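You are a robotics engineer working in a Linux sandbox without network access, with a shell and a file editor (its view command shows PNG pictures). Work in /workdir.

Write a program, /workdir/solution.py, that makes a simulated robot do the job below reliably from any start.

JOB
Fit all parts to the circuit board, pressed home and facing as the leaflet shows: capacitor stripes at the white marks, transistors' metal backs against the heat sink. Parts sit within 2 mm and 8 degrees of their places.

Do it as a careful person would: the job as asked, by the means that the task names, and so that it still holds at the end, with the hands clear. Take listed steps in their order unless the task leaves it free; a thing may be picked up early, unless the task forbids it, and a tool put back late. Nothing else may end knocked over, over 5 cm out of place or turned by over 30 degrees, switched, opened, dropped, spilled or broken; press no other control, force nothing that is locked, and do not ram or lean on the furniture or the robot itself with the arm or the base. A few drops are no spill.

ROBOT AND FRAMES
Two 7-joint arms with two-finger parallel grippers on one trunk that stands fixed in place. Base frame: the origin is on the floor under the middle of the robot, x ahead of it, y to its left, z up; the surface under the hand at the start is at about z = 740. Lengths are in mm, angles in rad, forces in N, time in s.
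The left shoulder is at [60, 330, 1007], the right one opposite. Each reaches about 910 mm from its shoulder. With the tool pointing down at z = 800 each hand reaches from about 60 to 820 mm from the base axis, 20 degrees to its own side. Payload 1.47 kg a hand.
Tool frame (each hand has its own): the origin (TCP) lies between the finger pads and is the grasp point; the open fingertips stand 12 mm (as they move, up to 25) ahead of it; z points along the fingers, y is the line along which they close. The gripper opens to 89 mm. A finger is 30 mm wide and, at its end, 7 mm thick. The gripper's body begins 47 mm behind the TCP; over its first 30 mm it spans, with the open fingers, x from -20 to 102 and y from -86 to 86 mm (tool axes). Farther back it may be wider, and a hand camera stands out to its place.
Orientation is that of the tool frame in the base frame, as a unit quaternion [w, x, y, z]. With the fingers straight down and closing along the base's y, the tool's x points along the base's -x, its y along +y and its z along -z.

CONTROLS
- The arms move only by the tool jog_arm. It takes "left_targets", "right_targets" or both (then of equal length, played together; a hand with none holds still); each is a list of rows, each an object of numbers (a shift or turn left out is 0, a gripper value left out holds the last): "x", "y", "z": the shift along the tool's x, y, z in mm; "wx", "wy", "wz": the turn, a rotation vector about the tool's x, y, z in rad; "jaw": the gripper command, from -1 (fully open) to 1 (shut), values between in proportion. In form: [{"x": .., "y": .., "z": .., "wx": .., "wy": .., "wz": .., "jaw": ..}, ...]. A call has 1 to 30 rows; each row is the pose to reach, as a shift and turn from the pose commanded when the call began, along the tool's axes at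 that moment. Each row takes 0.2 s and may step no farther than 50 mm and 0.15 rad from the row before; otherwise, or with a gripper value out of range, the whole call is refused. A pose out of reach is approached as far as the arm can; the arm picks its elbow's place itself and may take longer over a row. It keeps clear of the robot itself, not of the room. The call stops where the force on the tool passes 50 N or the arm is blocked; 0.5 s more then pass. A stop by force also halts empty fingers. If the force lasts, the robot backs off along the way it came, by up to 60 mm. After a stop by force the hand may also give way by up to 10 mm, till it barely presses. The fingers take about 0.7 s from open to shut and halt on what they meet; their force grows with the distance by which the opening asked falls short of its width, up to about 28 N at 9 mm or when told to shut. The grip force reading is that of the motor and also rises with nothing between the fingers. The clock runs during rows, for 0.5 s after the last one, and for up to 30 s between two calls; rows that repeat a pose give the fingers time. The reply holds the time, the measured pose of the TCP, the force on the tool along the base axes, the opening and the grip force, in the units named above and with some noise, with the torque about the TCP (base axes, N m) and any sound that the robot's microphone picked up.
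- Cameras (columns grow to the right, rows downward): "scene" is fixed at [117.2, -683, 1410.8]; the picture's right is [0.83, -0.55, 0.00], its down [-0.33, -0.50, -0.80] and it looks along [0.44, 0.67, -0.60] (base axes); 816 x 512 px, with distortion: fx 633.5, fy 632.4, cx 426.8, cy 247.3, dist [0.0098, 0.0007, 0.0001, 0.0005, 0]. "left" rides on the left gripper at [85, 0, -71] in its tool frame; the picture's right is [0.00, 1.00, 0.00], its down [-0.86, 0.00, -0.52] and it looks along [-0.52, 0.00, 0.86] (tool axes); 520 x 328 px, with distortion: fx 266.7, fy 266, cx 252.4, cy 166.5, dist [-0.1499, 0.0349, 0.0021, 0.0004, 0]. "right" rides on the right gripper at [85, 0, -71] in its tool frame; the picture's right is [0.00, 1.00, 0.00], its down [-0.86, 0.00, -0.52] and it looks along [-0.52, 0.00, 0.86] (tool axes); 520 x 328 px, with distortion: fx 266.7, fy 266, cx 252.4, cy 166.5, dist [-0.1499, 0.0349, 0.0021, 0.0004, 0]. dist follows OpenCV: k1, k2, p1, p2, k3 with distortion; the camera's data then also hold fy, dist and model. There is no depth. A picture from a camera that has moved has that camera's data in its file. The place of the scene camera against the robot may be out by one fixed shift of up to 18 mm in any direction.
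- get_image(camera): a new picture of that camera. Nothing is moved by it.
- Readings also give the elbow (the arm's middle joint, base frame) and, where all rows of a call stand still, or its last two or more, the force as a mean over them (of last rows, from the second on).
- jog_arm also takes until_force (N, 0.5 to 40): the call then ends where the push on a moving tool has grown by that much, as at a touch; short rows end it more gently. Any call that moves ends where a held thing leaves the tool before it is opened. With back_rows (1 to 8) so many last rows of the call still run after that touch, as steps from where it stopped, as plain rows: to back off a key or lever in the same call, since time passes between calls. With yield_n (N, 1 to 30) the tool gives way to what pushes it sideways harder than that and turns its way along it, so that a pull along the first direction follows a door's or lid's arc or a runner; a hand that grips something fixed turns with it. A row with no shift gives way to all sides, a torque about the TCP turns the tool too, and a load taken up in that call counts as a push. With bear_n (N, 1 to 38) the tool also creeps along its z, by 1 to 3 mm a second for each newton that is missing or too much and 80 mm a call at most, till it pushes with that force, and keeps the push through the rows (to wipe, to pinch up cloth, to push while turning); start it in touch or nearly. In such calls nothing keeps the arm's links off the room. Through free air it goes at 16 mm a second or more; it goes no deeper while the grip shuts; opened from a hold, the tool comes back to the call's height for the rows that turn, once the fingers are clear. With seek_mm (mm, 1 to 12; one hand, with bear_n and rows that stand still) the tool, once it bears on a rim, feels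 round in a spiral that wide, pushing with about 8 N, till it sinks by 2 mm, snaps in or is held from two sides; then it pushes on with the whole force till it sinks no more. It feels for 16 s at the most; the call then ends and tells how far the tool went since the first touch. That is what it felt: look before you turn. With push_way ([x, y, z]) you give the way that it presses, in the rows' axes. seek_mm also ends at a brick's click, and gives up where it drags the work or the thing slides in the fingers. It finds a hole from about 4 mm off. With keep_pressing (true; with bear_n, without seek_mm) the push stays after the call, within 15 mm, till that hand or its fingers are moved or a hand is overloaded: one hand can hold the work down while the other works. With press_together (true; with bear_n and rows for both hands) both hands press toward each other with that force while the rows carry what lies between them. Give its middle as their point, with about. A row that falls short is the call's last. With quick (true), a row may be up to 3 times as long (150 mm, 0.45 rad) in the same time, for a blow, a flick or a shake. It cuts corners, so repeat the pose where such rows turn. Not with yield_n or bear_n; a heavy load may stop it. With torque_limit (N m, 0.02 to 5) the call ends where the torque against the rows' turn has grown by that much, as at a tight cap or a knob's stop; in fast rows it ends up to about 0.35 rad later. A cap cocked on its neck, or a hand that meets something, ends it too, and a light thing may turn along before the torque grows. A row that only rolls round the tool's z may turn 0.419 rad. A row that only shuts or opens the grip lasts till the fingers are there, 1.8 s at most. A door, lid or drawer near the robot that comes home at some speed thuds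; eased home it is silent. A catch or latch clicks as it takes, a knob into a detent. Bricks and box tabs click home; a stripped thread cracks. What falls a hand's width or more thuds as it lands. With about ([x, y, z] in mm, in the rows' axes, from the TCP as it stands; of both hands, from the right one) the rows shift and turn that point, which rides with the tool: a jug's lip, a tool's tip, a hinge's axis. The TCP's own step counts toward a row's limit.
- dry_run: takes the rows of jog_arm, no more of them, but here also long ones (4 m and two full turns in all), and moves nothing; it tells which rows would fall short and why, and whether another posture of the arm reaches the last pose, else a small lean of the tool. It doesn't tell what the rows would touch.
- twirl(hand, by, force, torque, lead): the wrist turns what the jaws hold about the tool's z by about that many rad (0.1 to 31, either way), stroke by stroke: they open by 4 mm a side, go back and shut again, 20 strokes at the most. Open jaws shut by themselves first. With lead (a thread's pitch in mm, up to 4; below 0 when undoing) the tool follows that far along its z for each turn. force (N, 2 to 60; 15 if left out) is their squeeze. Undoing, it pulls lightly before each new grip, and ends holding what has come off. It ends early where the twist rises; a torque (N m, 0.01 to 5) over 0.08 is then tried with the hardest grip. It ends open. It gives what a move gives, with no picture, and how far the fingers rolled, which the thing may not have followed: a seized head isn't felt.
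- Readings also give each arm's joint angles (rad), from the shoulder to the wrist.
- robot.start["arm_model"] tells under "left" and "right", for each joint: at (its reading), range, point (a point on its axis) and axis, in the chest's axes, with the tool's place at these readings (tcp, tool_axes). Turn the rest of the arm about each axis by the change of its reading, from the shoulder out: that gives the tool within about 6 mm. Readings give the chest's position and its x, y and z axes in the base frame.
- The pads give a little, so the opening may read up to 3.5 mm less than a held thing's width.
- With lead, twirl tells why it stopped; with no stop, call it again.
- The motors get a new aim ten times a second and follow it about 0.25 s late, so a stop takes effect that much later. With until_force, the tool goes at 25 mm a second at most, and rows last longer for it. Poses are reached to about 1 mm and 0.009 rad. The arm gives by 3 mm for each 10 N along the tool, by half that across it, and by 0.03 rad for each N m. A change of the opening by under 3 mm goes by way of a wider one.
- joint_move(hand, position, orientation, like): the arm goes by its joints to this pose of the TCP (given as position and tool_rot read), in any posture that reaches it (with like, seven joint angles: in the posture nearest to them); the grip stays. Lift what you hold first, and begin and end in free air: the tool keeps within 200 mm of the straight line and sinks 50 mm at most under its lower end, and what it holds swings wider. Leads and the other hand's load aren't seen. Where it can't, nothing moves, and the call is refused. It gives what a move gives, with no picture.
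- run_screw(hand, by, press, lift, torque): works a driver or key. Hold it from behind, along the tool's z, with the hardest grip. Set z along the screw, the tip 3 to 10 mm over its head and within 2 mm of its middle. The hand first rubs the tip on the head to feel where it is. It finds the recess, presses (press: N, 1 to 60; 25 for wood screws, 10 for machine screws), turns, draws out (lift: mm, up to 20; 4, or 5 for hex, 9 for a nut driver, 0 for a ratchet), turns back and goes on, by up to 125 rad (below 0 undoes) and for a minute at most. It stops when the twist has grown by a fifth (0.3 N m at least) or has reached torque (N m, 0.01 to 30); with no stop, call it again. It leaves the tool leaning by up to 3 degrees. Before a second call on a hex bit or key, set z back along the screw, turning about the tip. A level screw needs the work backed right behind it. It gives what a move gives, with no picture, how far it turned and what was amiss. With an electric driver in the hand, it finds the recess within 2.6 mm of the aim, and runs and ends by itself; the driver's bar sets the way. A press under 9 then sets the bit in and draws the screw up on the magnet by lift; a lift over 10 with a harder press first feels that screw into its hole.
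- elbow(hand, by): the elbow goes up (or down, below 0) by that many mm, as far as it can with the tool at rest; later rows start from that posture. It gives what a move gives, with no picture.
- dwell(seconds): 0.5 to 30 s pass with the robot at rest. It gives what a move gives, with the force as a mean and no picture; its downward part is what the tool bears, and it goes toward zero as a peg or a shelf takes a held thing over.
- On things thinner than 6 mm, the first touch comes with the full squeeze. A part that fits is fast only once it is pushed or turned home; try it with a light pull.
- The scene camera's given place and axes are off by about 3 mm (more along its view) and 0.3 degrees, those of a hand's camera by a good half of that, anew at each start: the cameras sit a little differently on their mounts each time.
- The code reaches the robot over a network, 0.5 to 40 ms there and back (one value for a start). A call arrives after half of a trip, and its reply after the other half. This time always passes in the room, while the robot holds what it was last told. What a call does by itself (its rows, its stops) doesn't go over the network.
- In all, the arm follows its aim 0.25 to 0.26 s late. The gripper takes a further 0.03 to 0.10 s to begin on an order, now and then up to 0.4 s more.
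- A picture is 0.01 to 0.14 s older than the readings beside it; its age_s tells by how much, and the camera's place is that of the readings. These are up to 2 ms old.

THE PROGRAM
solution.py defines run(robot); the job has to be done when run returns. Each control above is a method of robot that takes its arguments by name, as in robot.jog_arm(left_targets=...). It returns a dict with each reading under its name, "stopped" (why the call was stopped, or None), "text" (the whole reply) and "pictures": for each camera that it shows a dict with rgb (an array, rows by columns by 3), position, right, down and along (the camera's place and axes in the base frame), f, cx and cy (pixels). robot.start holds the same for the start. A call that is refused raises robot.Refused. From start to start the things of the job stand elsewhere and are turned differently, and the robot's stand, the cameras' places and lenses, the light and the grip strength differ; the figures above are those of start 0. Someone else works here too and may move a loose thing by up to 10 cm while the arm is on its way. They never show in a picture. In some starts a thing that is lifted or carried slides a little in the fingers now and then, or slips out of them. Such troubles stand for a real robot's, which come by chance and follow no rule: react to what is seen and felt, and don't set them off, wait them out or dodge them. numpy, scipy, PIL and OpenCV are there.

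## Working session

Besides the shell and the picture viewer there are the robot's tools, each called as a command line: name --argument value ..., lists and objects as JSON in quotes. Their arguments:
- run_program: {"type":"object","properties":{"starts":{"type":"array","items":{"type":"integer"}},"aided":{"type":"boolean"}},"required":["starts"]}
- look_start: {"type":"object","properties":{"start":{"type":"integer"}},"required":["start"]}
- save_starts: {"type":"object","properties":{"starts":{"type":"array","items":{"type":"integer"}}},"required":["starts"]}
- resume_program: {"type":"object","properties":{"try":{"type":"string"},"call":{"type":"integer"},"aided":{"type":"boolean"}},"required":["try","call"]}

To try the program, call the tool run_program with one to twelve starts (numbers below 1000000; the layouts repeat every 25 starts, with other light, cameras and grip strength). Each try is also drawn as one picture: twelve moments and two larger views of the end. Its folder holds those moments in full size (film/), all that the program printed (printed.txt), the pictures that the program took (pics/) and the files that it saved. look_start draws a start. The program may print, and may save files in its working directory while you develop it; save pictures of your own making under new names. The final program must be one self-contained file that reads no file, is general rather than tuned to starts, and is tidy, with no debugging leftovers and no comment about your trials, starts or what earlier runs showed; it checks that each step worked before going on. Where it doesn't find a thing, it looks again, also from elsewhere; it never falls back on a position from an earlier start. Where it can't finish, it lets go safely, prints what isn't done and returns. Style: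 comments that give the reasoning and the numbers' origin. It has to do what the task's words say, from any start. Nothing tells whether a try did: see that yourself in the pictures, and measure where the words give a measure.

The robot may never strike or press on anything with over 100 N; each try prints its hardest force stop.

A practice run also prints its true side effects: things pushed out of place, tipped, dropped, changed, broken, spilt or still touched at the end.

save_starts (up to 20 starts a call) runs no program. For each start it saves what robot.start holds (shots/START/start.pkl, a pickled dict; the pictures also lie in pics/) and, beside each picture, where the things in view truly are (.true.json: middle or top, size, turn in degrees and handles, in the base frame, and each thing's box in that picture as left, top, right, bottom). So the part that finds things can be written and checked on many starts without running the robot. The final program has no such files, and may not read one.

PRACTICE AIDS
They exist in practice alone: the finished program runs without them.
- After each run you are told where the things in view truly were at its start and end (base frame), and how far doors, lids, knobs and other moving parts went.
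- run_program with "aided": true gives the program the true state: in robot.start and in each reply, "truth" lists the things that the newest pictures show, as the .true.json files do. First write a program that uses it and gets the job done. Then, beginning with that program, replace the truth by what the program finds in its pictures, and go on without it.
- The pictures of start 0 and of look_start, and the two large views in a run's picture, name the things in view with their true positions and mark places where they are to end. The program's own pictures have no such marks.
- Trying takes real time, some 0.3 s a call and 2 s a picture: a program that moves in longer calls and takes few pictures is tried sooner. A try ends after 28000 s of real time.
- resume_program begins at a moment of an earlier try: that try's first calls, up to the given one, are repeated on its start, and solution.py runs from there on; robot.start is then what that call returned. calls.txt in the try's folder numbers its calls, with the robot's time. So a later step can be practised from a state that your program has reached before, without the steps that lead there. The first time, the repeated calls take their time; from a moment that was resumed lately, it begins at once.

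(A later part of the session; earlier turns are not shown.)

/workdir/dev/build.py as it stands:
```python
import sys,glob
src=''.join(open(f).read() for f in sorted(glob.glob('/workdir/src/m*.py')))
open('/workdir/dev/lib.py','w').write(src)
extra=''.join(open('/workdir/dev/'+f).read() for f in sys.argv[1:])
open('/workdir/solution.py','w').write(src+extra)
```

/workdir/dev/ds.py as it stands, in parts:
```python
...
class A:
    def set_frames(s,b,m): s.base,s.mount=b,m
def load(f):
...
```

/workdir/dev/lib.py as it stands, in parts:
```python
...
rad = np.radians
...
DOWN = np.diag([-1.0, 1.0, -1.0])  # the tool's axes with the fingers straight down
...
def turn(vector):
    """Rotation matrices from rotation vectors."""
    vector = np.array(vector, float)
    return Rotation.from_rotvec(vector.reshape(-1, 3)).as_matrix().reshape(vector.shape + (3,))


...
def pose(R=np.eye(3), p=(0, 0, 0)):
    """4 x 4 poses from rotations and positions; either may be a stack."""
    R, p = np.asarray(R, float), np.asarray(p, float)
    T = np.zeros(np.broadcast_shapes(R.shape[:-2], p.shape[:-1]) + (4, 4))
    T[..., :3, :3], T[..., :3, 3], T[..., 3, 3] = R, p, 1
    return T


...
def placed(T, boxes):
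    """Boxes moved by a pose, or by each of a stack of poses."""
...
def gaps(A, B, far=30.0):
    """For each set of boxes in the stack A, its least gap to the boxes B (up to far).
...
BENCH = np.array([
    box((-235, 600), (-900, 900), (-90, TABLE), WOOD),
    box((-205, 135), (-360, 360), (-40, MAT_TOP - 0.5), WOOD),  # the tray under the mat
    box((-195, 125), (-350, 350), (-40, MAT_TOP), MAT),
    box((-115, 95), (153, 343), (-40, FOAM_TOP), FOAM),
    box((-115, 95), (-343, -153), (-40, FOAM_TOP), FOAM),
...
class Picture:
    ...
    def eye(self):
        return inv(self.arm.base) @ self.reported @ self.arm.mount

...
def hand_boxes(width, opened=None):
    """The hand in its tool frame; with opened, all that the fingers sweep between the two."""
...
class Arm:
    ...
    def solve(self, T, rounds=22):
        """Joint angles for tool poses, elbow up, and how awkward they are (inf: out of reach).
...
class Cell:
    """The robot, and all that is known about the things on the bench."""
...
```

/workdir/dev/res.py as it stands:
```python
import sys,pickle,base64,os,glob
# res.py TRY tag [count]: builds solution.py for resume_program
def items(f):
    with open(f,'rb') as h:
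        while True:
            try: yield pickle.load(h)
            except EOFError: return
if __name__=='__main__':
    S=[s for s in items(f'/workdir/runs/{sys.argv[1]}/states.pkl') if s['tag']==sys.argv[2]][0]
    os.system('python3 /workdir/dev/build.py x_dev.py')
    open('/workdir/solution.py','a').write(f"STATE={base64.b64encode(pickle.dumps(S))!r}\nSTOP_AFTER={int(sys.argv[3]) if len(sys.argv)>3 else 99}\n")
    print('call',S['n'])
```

run_program --starts '[8,22,0]'

```text
start 8: the program ran to its end; ended at 200 s after 80 calls; force stops 0; side effects: none; picture: runs/013_start8/film.png
truly, at the start (base frame, mm): power transistor middle [440.0, 286.0, 771.0], turned -90.0 degrees; power transistor middle [440.0, 238.0, 771.0], turned -90.0 degrees; power transistor middle [440.0, 190.0, 771.0], turned 90.0 degrees; power transistor middle [440.0, 142.0, 771.0], turned -90.0 degrees; heat sink middle [528.0, 270.0, 778.0], turned 138.0 degrees; capacitor middle [621.0, -193.0, 753.0], turned 86.0 degrees; capacitor middle [597.0, -322.0, 753.0], turned -174.0 degrees; capacitor middle [629.0, -365.0, 753.0], turned -145.0 degrees; choke coil middle [300.0, -100.0, 759.0], turned 45.0 degrees; relay middle [260.0, -192.0, 768.0], turned 22.0 degrees; screw terminal middle [297.0, 143.0, 758.0], turned 136.0 degrees; screw terminal middle [557.0, 142.0, 758.0], turned 71.0 degrees; logic card middle [374.0, 146.0, 772.0], turned -90.0 degrees; orange blade fuse middle [552.0, -202.0, 760.0], turned 103.0 degrees; yellow blade fuse middle [337.0, 10.0, 755.0], turned -123.0 degrees; circuit board fixture middle [445.0, -39.0, 766.0], turned -90.0 degrees
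truly, at the end (base frame, mm): power transistor middle [440.0, 286.0, 771.0], turned -90.0 degrees; power transistor middle [440.0, 238.0, 771.0], turned -90.0 degrees; power transistor middle [440.0, 190.0, 771.0], turned 90.0 degrees; power transistor middle [440.0, 142.0, 771.0], turned -90.0 degrees; heat sink middle [528.0, 270.0, 778.0], turned 138.0 degrees; capacitor middle [621.0, -193.0, 753.0], turned 86.0 degrees; capacitor middle [597.0, -322.0, 753.0], turned -174.0 degrees; capacitor middle [629.0, -365.0, 753.0], turned -145.0 degrees; choke coil middle [300.0, -100.0, 759.0], turned 45.0 degrees; relay middle [260.0, -192.0, 768.0], turned 22.0 degrees; screw terminal middle [297.0, 143.0, 758.0], turned 136.0 degrees; screw terminal middle [557.0, 142.0, 758.0], turned 71.0 degrees; logic card middle [374.0, 146.0, 772.0], turned -90.0 degrees; orange blade fuse middle [552.0, -202.0, 760.0], turned 103.0 degrees; yellow blade fuse middle [337.0, 10.0, 755.0], turned -123.0 degrees; circuit board fixture middle [445.0, -39.0, 766.0], turned -90.0 degrees
real 249

start 22: the program ran to its end; ended at 127 s after 58 calls; force stops 0; side effects: none; picture: runs/013_start22/film.png
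truly, at the start (base frame, mm): power transistor middle [690.0, 386.0, 771.0], turned -90.0 degrees; power transistor middle [690.0, 338.0, 771.0], turned -90.0 degrees; power transistor middle [690.0, 290.0, 771.0], turned 90.0 degrees; power transistor middle [690.0, 242.0, 771.0], turned -90.0 degrees; heat sink middle [760.0, 311.0, 778.0], turned -90.0 degrees; capacitor middle [755.0, -129.0, 776.0], turned -90.0 degrees; capacitor middle [755.0, -189.0, 776.0], turned 0.0 degrees; capacitor middle [773.0, -318.0, 753.0], turned 11.0 degrees; choke coil middle [594.0, -331.0, 748.0], turned 167.0 degrees; relay middle [803.0, -121.0, 769.0], turned 105.0 degrees; screw terminal middle [524.0, 287.0, 758.0], turned -136.0 degrees; screw terminal middle [533.0, 349.0, 758.0], turned -134.0 degrees; logic card middle [624.0, 246.0, 772.0], turned -90.0 degrees; orange blade fuse middle [824.0, -306.0, 752.0], turned -22.0 degrees; yellow blade fuse middle [567.0, 134.0, 755.0], turned -102.0 degrees; controller job board middle [660.0, 61.0, 751.0], turned -90.0 degrees
truly, at the end (base frame, mm): power transistor middle [690.0, 386.0, 771.0], turned -90.0 degrees; power transistor middle [690.0, 338.0, 771.0], turned -90.0 degrees; power transistor middle [690.0, 290.0, 771.0], turned 90.0 degrees; power transistor middle [690.0, 242.0, 771.0], turned -90.0 degrees; heat sink middle [760.0, 311.0, 778.0], turned -90.0 degrees; capacitor middle [755.0, -129.0, 776.0], turned -90.0 degrees; capacitor middle [755.0, -189.0, 776.0], turned 0.0 degrees; capacitor middle [773.0, -318.0, 753.0], turned 11.0 degrees; choke coil middle [594.0, -331.0, 748.0], turned 167.0 degrees; relay middle [803.0, -121.0, 769.0], turned 105.0 degrees; screw terminal middle [524.0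, 287.0, 758.0], turned -136.0 degrees; screw terminal middle [533.0, 349.0, 758.0], turned -134.0 degrees; logic card middle [624.0, 246.0, 772.0], turned -90.0 degrees; orange blade fuse middle [824.0, -306.0, 752.0], turned -22.0 degrees; yellow blade fuse middle [567.0, 134.0, 755.0], turned -102.0 degrees; circuit board fixture middle [695.0, 61.0, 766.0], turned -90.0 degrees
real 156

start 0: the program ran to its end; ended at 199 s after 84 calls; force stops 0; side effects: none; picture: runs/013_start0/film.png
truly, at the start (base frame, mm): power transistor middle [540.0, 286.0, 771.0], turned -90.0 degrees; power transistor middle [540.0, 238.0, 771.0], turned -90.0 degrees; power transistor middle [540.0, 190.0, 771.0], turned 90.0 degrees; power transistor middle [540.0, 142.0, 771.0], turned -90.0 degrees; heat sink middle [682.0, 232.0, 761.0], turned 74.0 degrees; capacitor middle [701.0, -229.0, 753.0], turned 135.0 degrees; capacitor middle [605.0, -289.0, 776.0], turned 0.0 degrees; capacitor middle [714.0, -327.0, 759.0], turned 110.0 degrees; choke coil middle [402.0, -311.0, 759.0], turned 99.0 degrees; relay middle [429.0, -176.0, 768.0], turned -145.0 degrees; screw terminal middle [441.0, 12.0, 758.0], turned -134.0 degrees; screw terminal middle [363.0, 113.0, 758.0], turned 5.0 degrees; logic card middle [474.0, 146.0, 772.0], turned -90.0 degrees; orange blade fuse middle [409.0, -41.0, 755.0], turned -73.0 degrees; yellow blade fuse middle [663.0, -302.0, 755.0], turned 125.0 degrees; circuit board fixture middle [545.0, -39.0, 766.0], turned -90.0 degrees
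truly, at the end (base frame, mm): power transistor middle [540.0, 286.0, 771.0], turned -90.0 degrees; power transistor middle [540.0, 238.0, 771.0], turned -90.0 degrees; power transistor middle [540.0, 190.0, 771.0], turned 90.0 degrees; power transistor middle [540.0, 142.0, 771.0], turned -90.0 degrees; heat sink middle [682.0, 232.0, 761.0], turned 74.0 degrees; capacitor middle [701.0, -229.0, 753.0], turned 135.0 degrees; capacitor middle [605.0, -289.0, 776.0], turned 0.0 degrees; capacitor middle [714.0, -327.0, 759.0], turned 110.0 degrees; choke coil middle [402.0, -311.0, 759.0], turned 99.0 degrees; relay middle [429.0, -176.0, 768.0], turned -145.0 degrees; screw terminal middle [441.0, 12.0, 758.0], turned -134.0 degrees; screw terminal middle [363.0, 113.0, 758.0], turned 5.0 degrees; logic card middle [474.0, 146.0, 772.0], turned -90.0 degrees; orange blade fuse middle [409.0, -41.0, 755.0], turned -73.0 degrees; yellow blade fuse middle [663.0, -302.0, 755.0], turned 125.0 degrees; circuit board fixture middle [545.0, -39.0, 766.0], turned -90.0 degrees
real 242
```

```bash
cd /workdir; sed -n 22,35p /tmp/mon.txt; grep -h -A1 "REFUSED\|SETBACK" runs/013_start8/log.txt | grep -v "^ok\|^--$" | cut -c1-400 | head -40; grep -c REFUSED runs/013*/log.txt;  grep -h "^ok" runs/013_start0/log.txt | head -14
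```

```text
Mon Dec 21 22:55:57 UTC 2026
Mem:            3987         287        3788          13          70        3700
  PID   RSS %CPU COMMAND
    1 13488  0.3 /process_api --firecracker-init --addr 0.0.0.0:2024 --max-ws-buffer-size 32768 --block-local-connections --log-vsock-port 5002 --cont
  446  5220  0.0 bash /dev/fd/3
 4216  3964  0.0 ps -eo pid,rss,pcpu,args --sort=-rss
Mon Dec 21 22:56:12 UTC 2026
Mem:            3987         286        3789          13          70        3700
  PID   RSS %CPU COMMAND
    1 13488  0.3 /process_api --firecracker-init --addr 0.0.0.0:2024 --max-ws-buffer-size 32768 --block-local-connections --log-vsock-port 5002 --cont
  446  5220  0.0 bash /dev/fd/3
 4223  3936  0.0 ps -eo pid,rss,pcpu,args --sort=-rss
SETBACK no free way for the arm
runs/013_start0/log.txt:0
runs/013_start22/log.txt:0
runs/013_start8/log.txt:0
ok left [ 0.04 -0.39  0.22  2.13  0.08  1.39 -2.89] off 0.04 sim 3.5 real 3.1 dq 1.2 None
ok right [ 0.04 -0.22  0.36  1.97  0.08  1.37 -2.76] off 0.01 sim 1.9 real 2.0 dq 1.1 None
ok left [-0.2  -0.83 -0.01  2.56 -0.    1.42 -0.2 ] off 0.01 sim 3.8 real 4.8 dq 2.7 None
ok right [ 0.63  0.19  0.05  1.44  0.12  1.68 -2.46] off 0.05 sim 1.6 real 2.0 dq 0.6 None
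ok right [-0.2  -0.83 -0.01  2.56  0.    1.42 -0.21] off 0.00 sim 3.4 real 3.7 dq 2.2 None
ok left [ 0.7   0.35  0.03  1.91 -0.01  0.89  1.59] off 0.03 sim 2.9 real 3.3 dq 1.8 None
ok left [-0.05 -0.33 -0.01  2.41  0.72  1.36  1.43] off 0.01 sim 1.9 real 3.0 dq 0.7 None
ok left [0.   0.05 0.04 2.35 0.84 1.09 1.25] off 0.04 sim 1.2 real 1.3 dq 0.4 None
ok right [0.56 0.3  0.05 2.2  1.79 0.85 2.79] off 0.05 sim 4.1 real 4.1 dq 3.0 None
ok left [-0.02  0.05  0.06  2.35  0.84  1.09 -0.06] off 0.02 sim 2.2 real 3.0 dq 1.3 None
ok left [-0.05  0.05  0.1   2.35  0.84  1.09 -2.9 ] off 0.04 sim 3.8 real 3.7 dq 2.8 None
ok right [-0.19 -0.84 -0.01  2.56 -0.01  1.41 -0.2 ] off 0.01 sim 4.1 real 4.7 dq 3.0 None
ok left [-0.2  -0.83 -0.01  2.56 -0.01  1.42 -0.2 ] off 0.01 sim 3.8 real 4.4 dq 2.7 None
ok right [ 0.12 -0.03  0.08  2.41 -0.    0.76 -0.76] off 0.01 sim 1.8 real 1.9 dq 0.8 None
```

```bash
cd /workdir/dev; export OMP_NUM_THREADS=1 OPENBLAS_NUM_THREADS=1; cat > t_ref.py <<'E'
from ds import *
from res import items
class R: pass
for run in ('012_start8','012_start18'):
    P=[p for p in items(f'runs/{run}/pics.pkl') if p['stage'][-1]=='inspect']
    r=R(); r.start=pickle.load(open(glob.glob('/workdir/shots/*/start.pkl')[0],'rb')); cell=Cell(r)
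    groups=[]
    for p in P:
        if groups and p['n']-groups[-1][-1]['n']<=4: groups[-1].append(p)
        else: groups.append([p])
    for g in groups:
        h=getattr(cell,g[0]['side']); h.set_frames(g[0]['base'],np.eye(4)); T=g[0]['tool']; q=h.solve(T[None])[0][0]
        s=f"{g[0]['now']:12s} n{len(g)} {h.side} tcp{T[:3,3].round()} ax{T[:3,2].round(1)} q{q.round(1)}"
        if len(g)>1:
            V=g[1]['tool']; sw=placed(pose(turn(rad(np.arange(0,360,10))[:,None]*Z)),hand_boxes(20)).reshape(-1,4,4)
            s+=f" gap{gaps(placed(V,hand_boxes(89))[None],placed(T,sw),200).round()} floor{gaps(placed(T,sw)[None],BENCH,200).round()}"
        print(s)
E
python3 t_ref.py
```

```text
transistor1  n2 left tcp[-108.    9.  100.] ax[-0.2 -0.7 -0.7] q[ 0.5  0.   0.2  2.5  1.3  0.7 -2.2] gap[19.] floor[59.]
heat sink1   n4 left tcp[-36.  11. 142.] ax[-0.2 -0.7 -0.7] q[0.5 0.1 0.1 2.2 1.  0.9 1.7] gap[56.] floor[99.]
heat sink1   n4 right tcp[-37. -32. 218.] ax[-0.   0.6 -0.8] q[ 0.  -0.3  0.3  2.4  0.9  1.   1.8] gap[67.] floor[174.]
heat sink1   n2 left tcp[-103.   18.  142.] ax[-0.3 -0.8 -0.5] q[ 0.3  0.   0.2  2.5  1.3  1.  -2.6] gap[41.] floor[71.]
heat sink1   n4 left tcp[-121.   33.  214.] ax[ 0.2 -0.7 -0.7] q[ 0.  -0.7  0.8  2.7  1.5  0.8 -1.6] gap[63.] floor[171.]
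heat sink1   n2 right tcp[-118.  -16.  144.] ax[ 0.4  0.7 -0.6] q[ 0.5 -0.2 -0.2  3.  -1.1 -0.6 -2. ] gap[64.] floor[102.]
heat sink1   n4 right tcp[-115.  -10.  143.] ax[ 0.3  0.5 -0.8] q[ 0.  -0.6  0.8  2.8  1.5  0.5 -1. ] gap[68.] floor[102.]
heat sink1   n4 left tcp[-104.   25.  149.] ax[-0.2 -0.8 -0.6] q[ 0.2 -0.1  0.3  2.5  1.3  1.   1.7] gap[35.] floor[88.]
capacitor1   n4 right tcp[-41. -17. 107.] ax[ 0.   0.7 -0.7] q[ 0.2 -0.1  0.3  2.5  1.2  0.7  2.1] gap[24.] floor[63.]
capacitor1   n4 left tcp[-100.   21.  114.] ax[-0.3 -0.6 -0.7] q[0.4 0.  0.2 2.4 1.1 0.9 1.5] gap[24.] floor[71.]
capacitor2   n4 right tcp[-42. -14. 104.] ax[ 0.1  0.7 -0.7] q[ 0.2 -0.1  0.3  2.6  1.4  0.7  1.6] gap[21.] floor[60.]
capacitor2   n2 left tcp[-111.   18.  111.] ax[ 0.  -0.7 -0.8] q[ 0.2 -0.1  0.6  2.6  1.4  0.5 -1.8] gap[20.] floor[71.]
capacitor2   n1 left tcp[-103.   12.  105.] ax[-0.3 -0.6 -0.8] q[ 0.5  0.1  0.1  2.3  0.9  0.9 -2.6]
capacitor2   n4 right tcp[-111.  -12.  105.] ax[ 0.1  0.6 -0.8] q[ 0.  -0.3  0.6  2.7  1.4  0.7 -1.7] gap[20.] floor[64.]
capacitor2   n4 left tcp[-110.  221.  107.] ax[-0.  -0.8 -0.6] q[-0.  -0.3 -0.   2.8  1.1  1.1  1.7] gap[39.] floor[63.]
capacitor3   n4 right tcp[-35. -15. 104.] ax[-0.2  0.7 -0.6] q[0.3 0.1 0.  2.3 1.1 1.1 1.5] gap[29.] floor[49.]
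transistor1  n1 left tcp[-107.  209.  101.] ax[-0.2 -0.6 -0.8] q[ 0.  -0.2  0.1  2.6  0.8  1.1  1.1]
transistor1  n2 left tcp[-37.  10.  99.] ax[-0.2 -0.8 -0.6] q[ 0.5  0.2  0.   2.3  1.3  0.9 -2.9] gap[19.] floor[41.]
transistor1  n1 left tcp[-107.    8.  102.] ax[-0.3 -0.5 -0.8] q[ 0.5  0.1  0.2  2.4  0.9  0.8 -0.5]
transistor1  n3 left tcp[-45. 209. 100.] ax[ 0.3 -0.6 -0.7] q[ 0.  -0.3  0.3  2.8  1.5  0.6  1.4] gap[18.] floor[71.]
transistor3  n3 left tcp[-46. 220. 105.] ax[ 0.2 -0.8 -0.6] q[ 0.  -0.2 -0.   2.8  1.4  0.9  1.5] gap[18.] floor[54.]
heat sink1   n4 left tcp[-105.   20.  148.] ax[-0.2 -0.7 -0.7] q[ 0.2 -0.1  0.4  2.5  1.2  0.9 -2.5] gap[32.] floor[97.]
heat sink1   n4 right tcp[-108.  -19.  151.] ax[-0.1  0.7 -0.7] q[ 0.  -0.4  0.5  2.7  1.2  1.   1.5] gap[40.] floor[107.]
capacitor1   n4 right tcp[-34. -16. 104.] ax[-0.3  0.7 -0.6] q[0.3 0.2 0.  2.3 1.1 1.1 1.4] gap[29.] floor[44.]
```

```bash
cd /workdir; sed -n 108,124p runs/012_start8/calls.txt; cat > dev/x_mot2.py <<'E'

np.set_printoptions(suppress=True,precision=2,linewidth=200)
def run(robot):
    r=robot.dwell(seconds=0.5)
    def mv(side,pos,R,like):
        *xyz,w=Rotation.from_matrix(R).as_quat()
        k=dict(like=list(map(float,like))) if like is not None else {}
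        try: rr=robot.joint_move(hand=side,position=list(map(float,pos)),orientation=[float(c) for c in (w,*xyz)],**k); print('   ok',rr[side+'_joint angles'],rr['stopped']); return rr
        except robot.Refused as e: print('   refused',e)
    def cur(r,s):
        w,*xyz=r[s+'_tool_rot']; return np.array(r[s+'_position']),Rotation.from_quat([*xyz,w]).as_matrix(),np.array(r[s+'_joint angles'])
    print(cur(r,'left')[::2],cur(r,'right')[::2])
    for rep in range(2):
        for by in (2.1,-2.1,1.3,-1.3,0.5,-0.5,3.4):
            p,R,q=cur(r,'left'); q[6]+=by
            if abs(q[6])>2.95: continue
            print(by,robot.dry_run(left_targets=[{'wz':by}])['text'][:200].replace('\n',' '))
            r2=mv('left',p,R@turn(by*Z),q)
            if r2: q[6]-=by; r=mv('left',p,R,q) or r2
        if rep==0: print('park'); r=mv('right',(300,-380,1020),turn(np.pi*Z)@DOWN,[-0.2,-0.83,0,2.56,0,1.42,-0.2]) or r
E
python3 dev/build.py x_mot2.py
```

```text
108 202.6 s joint_move
109 202.6 s get_image
110 205.6 s jog_arm
111 207.3 s jog_arm
112 208.2 s jog_arm
113 209.8 s jog_arm
114 211.6 s jog_arm
115 214.1 s joint_move
116 214.2 s get_image
117 217.3 s joint_move
118 217.3 s get_image
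119 219.8 s joint_move
120 221.8 s joint_move
121 224.8 s jog_arm
122 225.7 s jog_arm
123 228.8 s jog_arm
124 230.4 s jog_arm
```

resume_program --try "012_start8" --call 118

```text
start 8: the program ran to its end; ended at 244 s after 28 calls; force stops 0; side effects: pcb transistor0 is still touched; picture: runs/014_start8/film.png
truly, at the start (base frame, mm): power transistor middle [440.0, 286.0, 771.0], turned -90.0 degrees; power transistor middle [440.0, 238.0, 771.0], turned -90.0 degrees; power transistor middle [440.0, 190.0, 771.0], turned 90.0 degrees; power transistor middle [440.0, 142.0, 771.0], turned -90.0 degrees; heat sink middle [528.0, 270.0, 778.0], turned 138.0 degrees; capacitor middle [621.0, -193.0, 753.0], turned 86.0 degrees; capacitor middle [597.0, -322.0, 753.0], turned -174.0 degrees; capacitor middle [629.0, -365.0, 753.0], turned -145.0 degrees; choke coil middle [300.0, -100.0, 759.0], turned 45.0 degrees; relay middle [260.0, -192.0, 768.0], turned 22.0 degrees; screw terminal middle [297.0, 143.0, 758.0], turned 136.0 degrees; screw terminal middle [557.0, 142.0, 758.0], turned 71.0 degrees; logic card middle [374.0, 146.0, 772.0], turned -90.0 degrees; orange blade fuse middle [552.0, -202.0, 760.0], turned 103.0 degrees; yellow blade fuse middle [337.0, 10.0, 755.0], turned -123.0 degrees; circuit board fixture middle [445.0, -39.0, 766.0], turned -90.0 degrees
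truly, at the end (base frame, mm): power transistor middle [334.0, -43.0, 855.0], turned -108.0 degrees; power transistor middle [437.0, -242.0, 765.0], turned -156.0 degrees; power transistor middle [348.0, -242.0, 765.0], turned -10.0 degrees; power transistor middle [440.0, 142.0, 771.0], turned -90.0 degrees; heat sink middle [528.0, 270.0, 778.0], turned 138.0 degrees; capacitor middle [621.0, -193.0, 753.0], turned 86.0 degrees; capacitor middle [597.0, -322.0, 753.0], turned -174.0 degrees; capacitor middle [629.0, -365.0, 753.0], turned -145.0 degrees; choke coil middle [300.0, -100.0, 759.0], turned 45.0 degrees; relay middle [260.0, -192.0, 768.0], turned 22.0 degrees; screw terminal middle [297.0, 143.0, 758.0], turned 136.0 degrees; screw terminal middle [557.0, 142.0, 758.0], turned 71.0 degrees; logic card middle [374.0, 146.0, 772.0], turned -90.0 degrees; orange blade fuse middle [552.0, -202.0, 760.0], turned 103.0 degrees; yellow blade fuse middle [337.0, 10.0, 755.0], turned -123.0 degrees; controller job board middle [410.0, -39.0, 751.0], turned -90.0 degrees
(array([337.2, -30. , 868.6]), array([ 0.45,  0.01,  0.24,  2.48,  1.26,  0.72, -2.21])) (array([336.2, -86.1, 904.2]), array([ 0.05, -0.39,  0.3 ,  2.78,  1.33,  0.95,  0.95]))
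2.1 every row is in reach
   refused it found no way there; nothing moved
1.3 every row is in reach
   ok [-0.899, 1.004, 1.459, 2.548, -0.73, 0.349, -2.105] None
   ok [0.354, 0.007, 0.337, 2.482, 1.267, 0.717, -2.217] None
0.5 every row is in reach
   ok [0.353, 0.007, 0.339, 2.48, 1.267, 0.719, -2.716] None
   ok [0.353, 0.009, 0.339, 2.478, 1.26, 0.719, -2.21] None
-0.5 every row is in reach
   ok [0.354, 0.007, 0.339, 2.48, 1.265, 0.716, -1.714] None
   ok [0.353, 0.009, 0.34, 2.477, 1.253, 0.719, -2.203] None
3.4 left hand would fall short: row 1 (row 1: joint 2, 7 at its end (1 is at the shoulder); short by 1.0 mm and 0.716 rad; another posture of the arm reaches the last pose)
   refused it found no way there; nothing moved
park
   ok [-0.192, -0.829, -0.014, 2.555, -0.005, 1.415, -0.199] None
2.1 every row is in reach
   refused it found no way there; nothing moved
1.3 every row is in reach
   ok [-0.895, 0.99, 1.464, 2.545, -0.691, 0.351, -2.124] None
   ok [0.281, 0.009, 0.414, 2.477, 1.248, 0.716, -2.196] None
0.5 every row is in reach
   ok [0.279, 0.01, 0.414, 2.475, 1.241, 0.716, -2.691] None
   ok [0.281, 0.009, 0.412, 2.477, 1.251, 0.716, -2.194] None
-0.5 every row is in reach
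   ok [0.284, 0.009, 0.41, 2.477, 1.253, 0.714, -1.696] None
   ok [0.284, 0.009, 0.41, 2.475, 1.244, 0.714, -2.185] None
3.4 left hand would fall short: row 1 (row 1: joint 7 at its end (1 is at the shoulder); short by 0.0 mm and 0.716 rad; another posture of the arm reaches the last pose)
   refused it found no way there; nothing moved
```

```bash
cd /workdir; sed -i 's/R@turn(by\*Z),q)/R@turn(-by*Z),q)/; s/{.wz.:by}/{"wz":-by}/; s/(2.1,-2.1,1.3,-1.3,0.5,-0.5,3.4)/(1.3,2.1,2.5,2.88,3.4,4.2)/' dev/x_mot2.py; python3 dev/build.py x_mot2.py
```

```text
(no output)
```

resume_program --try "012_start8" --call 118

```text
start 8: the program ran to its end; ended at 259 s after 32 calls; force stops 0; side effects: pcb transistor0 is still touched; picture: runs/015_start8/film.png
truly, at the start (base frame, mm): power transistor middle [440.0, 286.0, 771.0], turned -90.0 degrees; power transistor middle [440.0, 238.0, 771.0], turned -90.0 degrees; power transistor middle [440.0, 190.0, 771.0], turned 90.0 degrees; power transistor middle [440.0, 142.0, 771.0], turned -90.0 degrees; heat sink middle [528.0, 270.0, 778.0], turned 138.0 degrees; capacitor middle [621.0, -193.0, 753.0], turned 86.0 degrees; capacitor middle [597.0, -322.0, 753.0], turned -174.0 degrees; capacitor middle [629.0, -365.0, 753.0], turned -145.0 degrees; choke coil middle [300.0, -100.0, 759.0], turned 45.0 degrees; relay middle [260.0, -192.0, 768.0], turned 22.0 degrees; screw terminal middle [297.0, 143.0, 758.0], turned 136.0 degrees; screw terminal middle [557.0, 142.0, 758.0], turned 71.0 degrees; logic card middle [374.0, 146.0, 772.0], turned -90.0 degrees; orange blade fuse middle [552.0, -202.0, 760.0], turned 103.0 degrees; yellow blade fuse middle [337.0, 10.0, 755.0], turned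 -123.0 degrees; circuit board fixture middle [445.0, -39.0, 766.0], turned -90.0 degrees
truly, at the end (base frame, mm): power transistor middle [335.0, -44.0, 855.0], turned -108.0 degrees; power transistor middle [437.0, -242.0, 765.0], turned -156.0 degrees; power transistor middle [348.0, -242.0, 765.0], turned -10.0 degrees; power transistor middle [440.0, 142.0, 771.0], turned -90.0 degrees; heat sink middle [528.0, 270.0, 778.0], turned 138.0 degrees; capacitor middle [621.0, -193.0, 753.0], turned 86.0 degrees; capacitor middle [597.0, -322.0, 753.0], turned -174.0 degrees; capacitor middle [629.0, -365.0, 753.0], turned -145.0 degrees; choke coil middle [300.0, -100.0, 759.0], turned 45.0 degrees; relay middle [260.0, -192.0, 768.0], turned 22.0 degrees; screw terminal middle [297.0, 143.0, 758.0], turned 136.0 degrees; logic card middle [374.0, 146.0, 772.0], turned -90.0 degrees; orange blade fuse middle [552.0, -202.0, 760.0], turned 103.0 degrees; yellow blade fuse middle [337.0, 10.0, 755.0], turned -123.0 degrees; controller job board middle [410.0, -39.0, 751.0], turned -90.0 degrees; circuit board fixture middle [445.0, -39.0, 766.0], turned -90.0 degrees
(array([337.3, -30. , 868.6]), array([ 0.45,  0.01,  0.24,  2.48,  1.26,  0.72, -2.21])) (array([336.1, -86.1, 904.1]), array([ 0.05, -0.39,  0.3 ,  2.78,  1.33,  0.95,  0.95]))
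1.3 every row is in reach
   ok [0.449, 0.007, 0.243, 2.482, 1.271, 0.717, -0.922] None
   ok [0.445, 0.009, 0.244, 2.478, 1.258, 0.721, -2.211] None
2.1 every row is in reach
   ok [0.403, 0.009, 0.283, 2.478, 1.257, 0.723, -0.112] None
   ok [0.436, 0.01, 0.253, 2.475, 1.25, 0.723, -2.204] None
2.5 every row is in reach
   ok [0.337, 0.009, 0.353, 2.475, 1.25, 0.719, 0.298] None
   ok [0.426, 0.012, 0.262, 2.473, 1.253, 0.723, -2.206] None
2.88 every row is in reach
   refused it found no way there; nothing moved
3.4 every row is in reach
   refused it found no way there; nothing moved
4.2 every row is in reach
   refused it found no way there; nothing moved
park
   ok [-0.185, -0.829, -0.016, 2.555, -0.01, 1.415, -0.194] None
1.3 every row is in reach
   ok [0.421, 0.012, 0.267, 2.475, 1.253, 0.724, -0.906] None
   ok [0.421, 0.012, 0.269, 2.473, 1.253, 0.724, -2.203] None
2.1 every row is in reach
   ok [0.382, 0.01, 0.307, 2.477, 1.265, 0.723, -0.11] None
   ok [0.41, 0.016, 0.278, 2.471, 1.253, 0.726, -2.208] None
2.5 every row is in reach
   ok [0.318, 0.017, 0.37, 2.471, 1.258, 0.724, 0.283] None
   ok [0.405, 0.014, 0.281, 2.473, 1.262, 0.726, -2.211] None
2.88 every row is in reach
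   refused it found no way there; nothing moved
3.4 every row is in reach
   refused it found no way there; nothing moved
4.2 every row is in reach
   refused it found no way there; nothing moved
```

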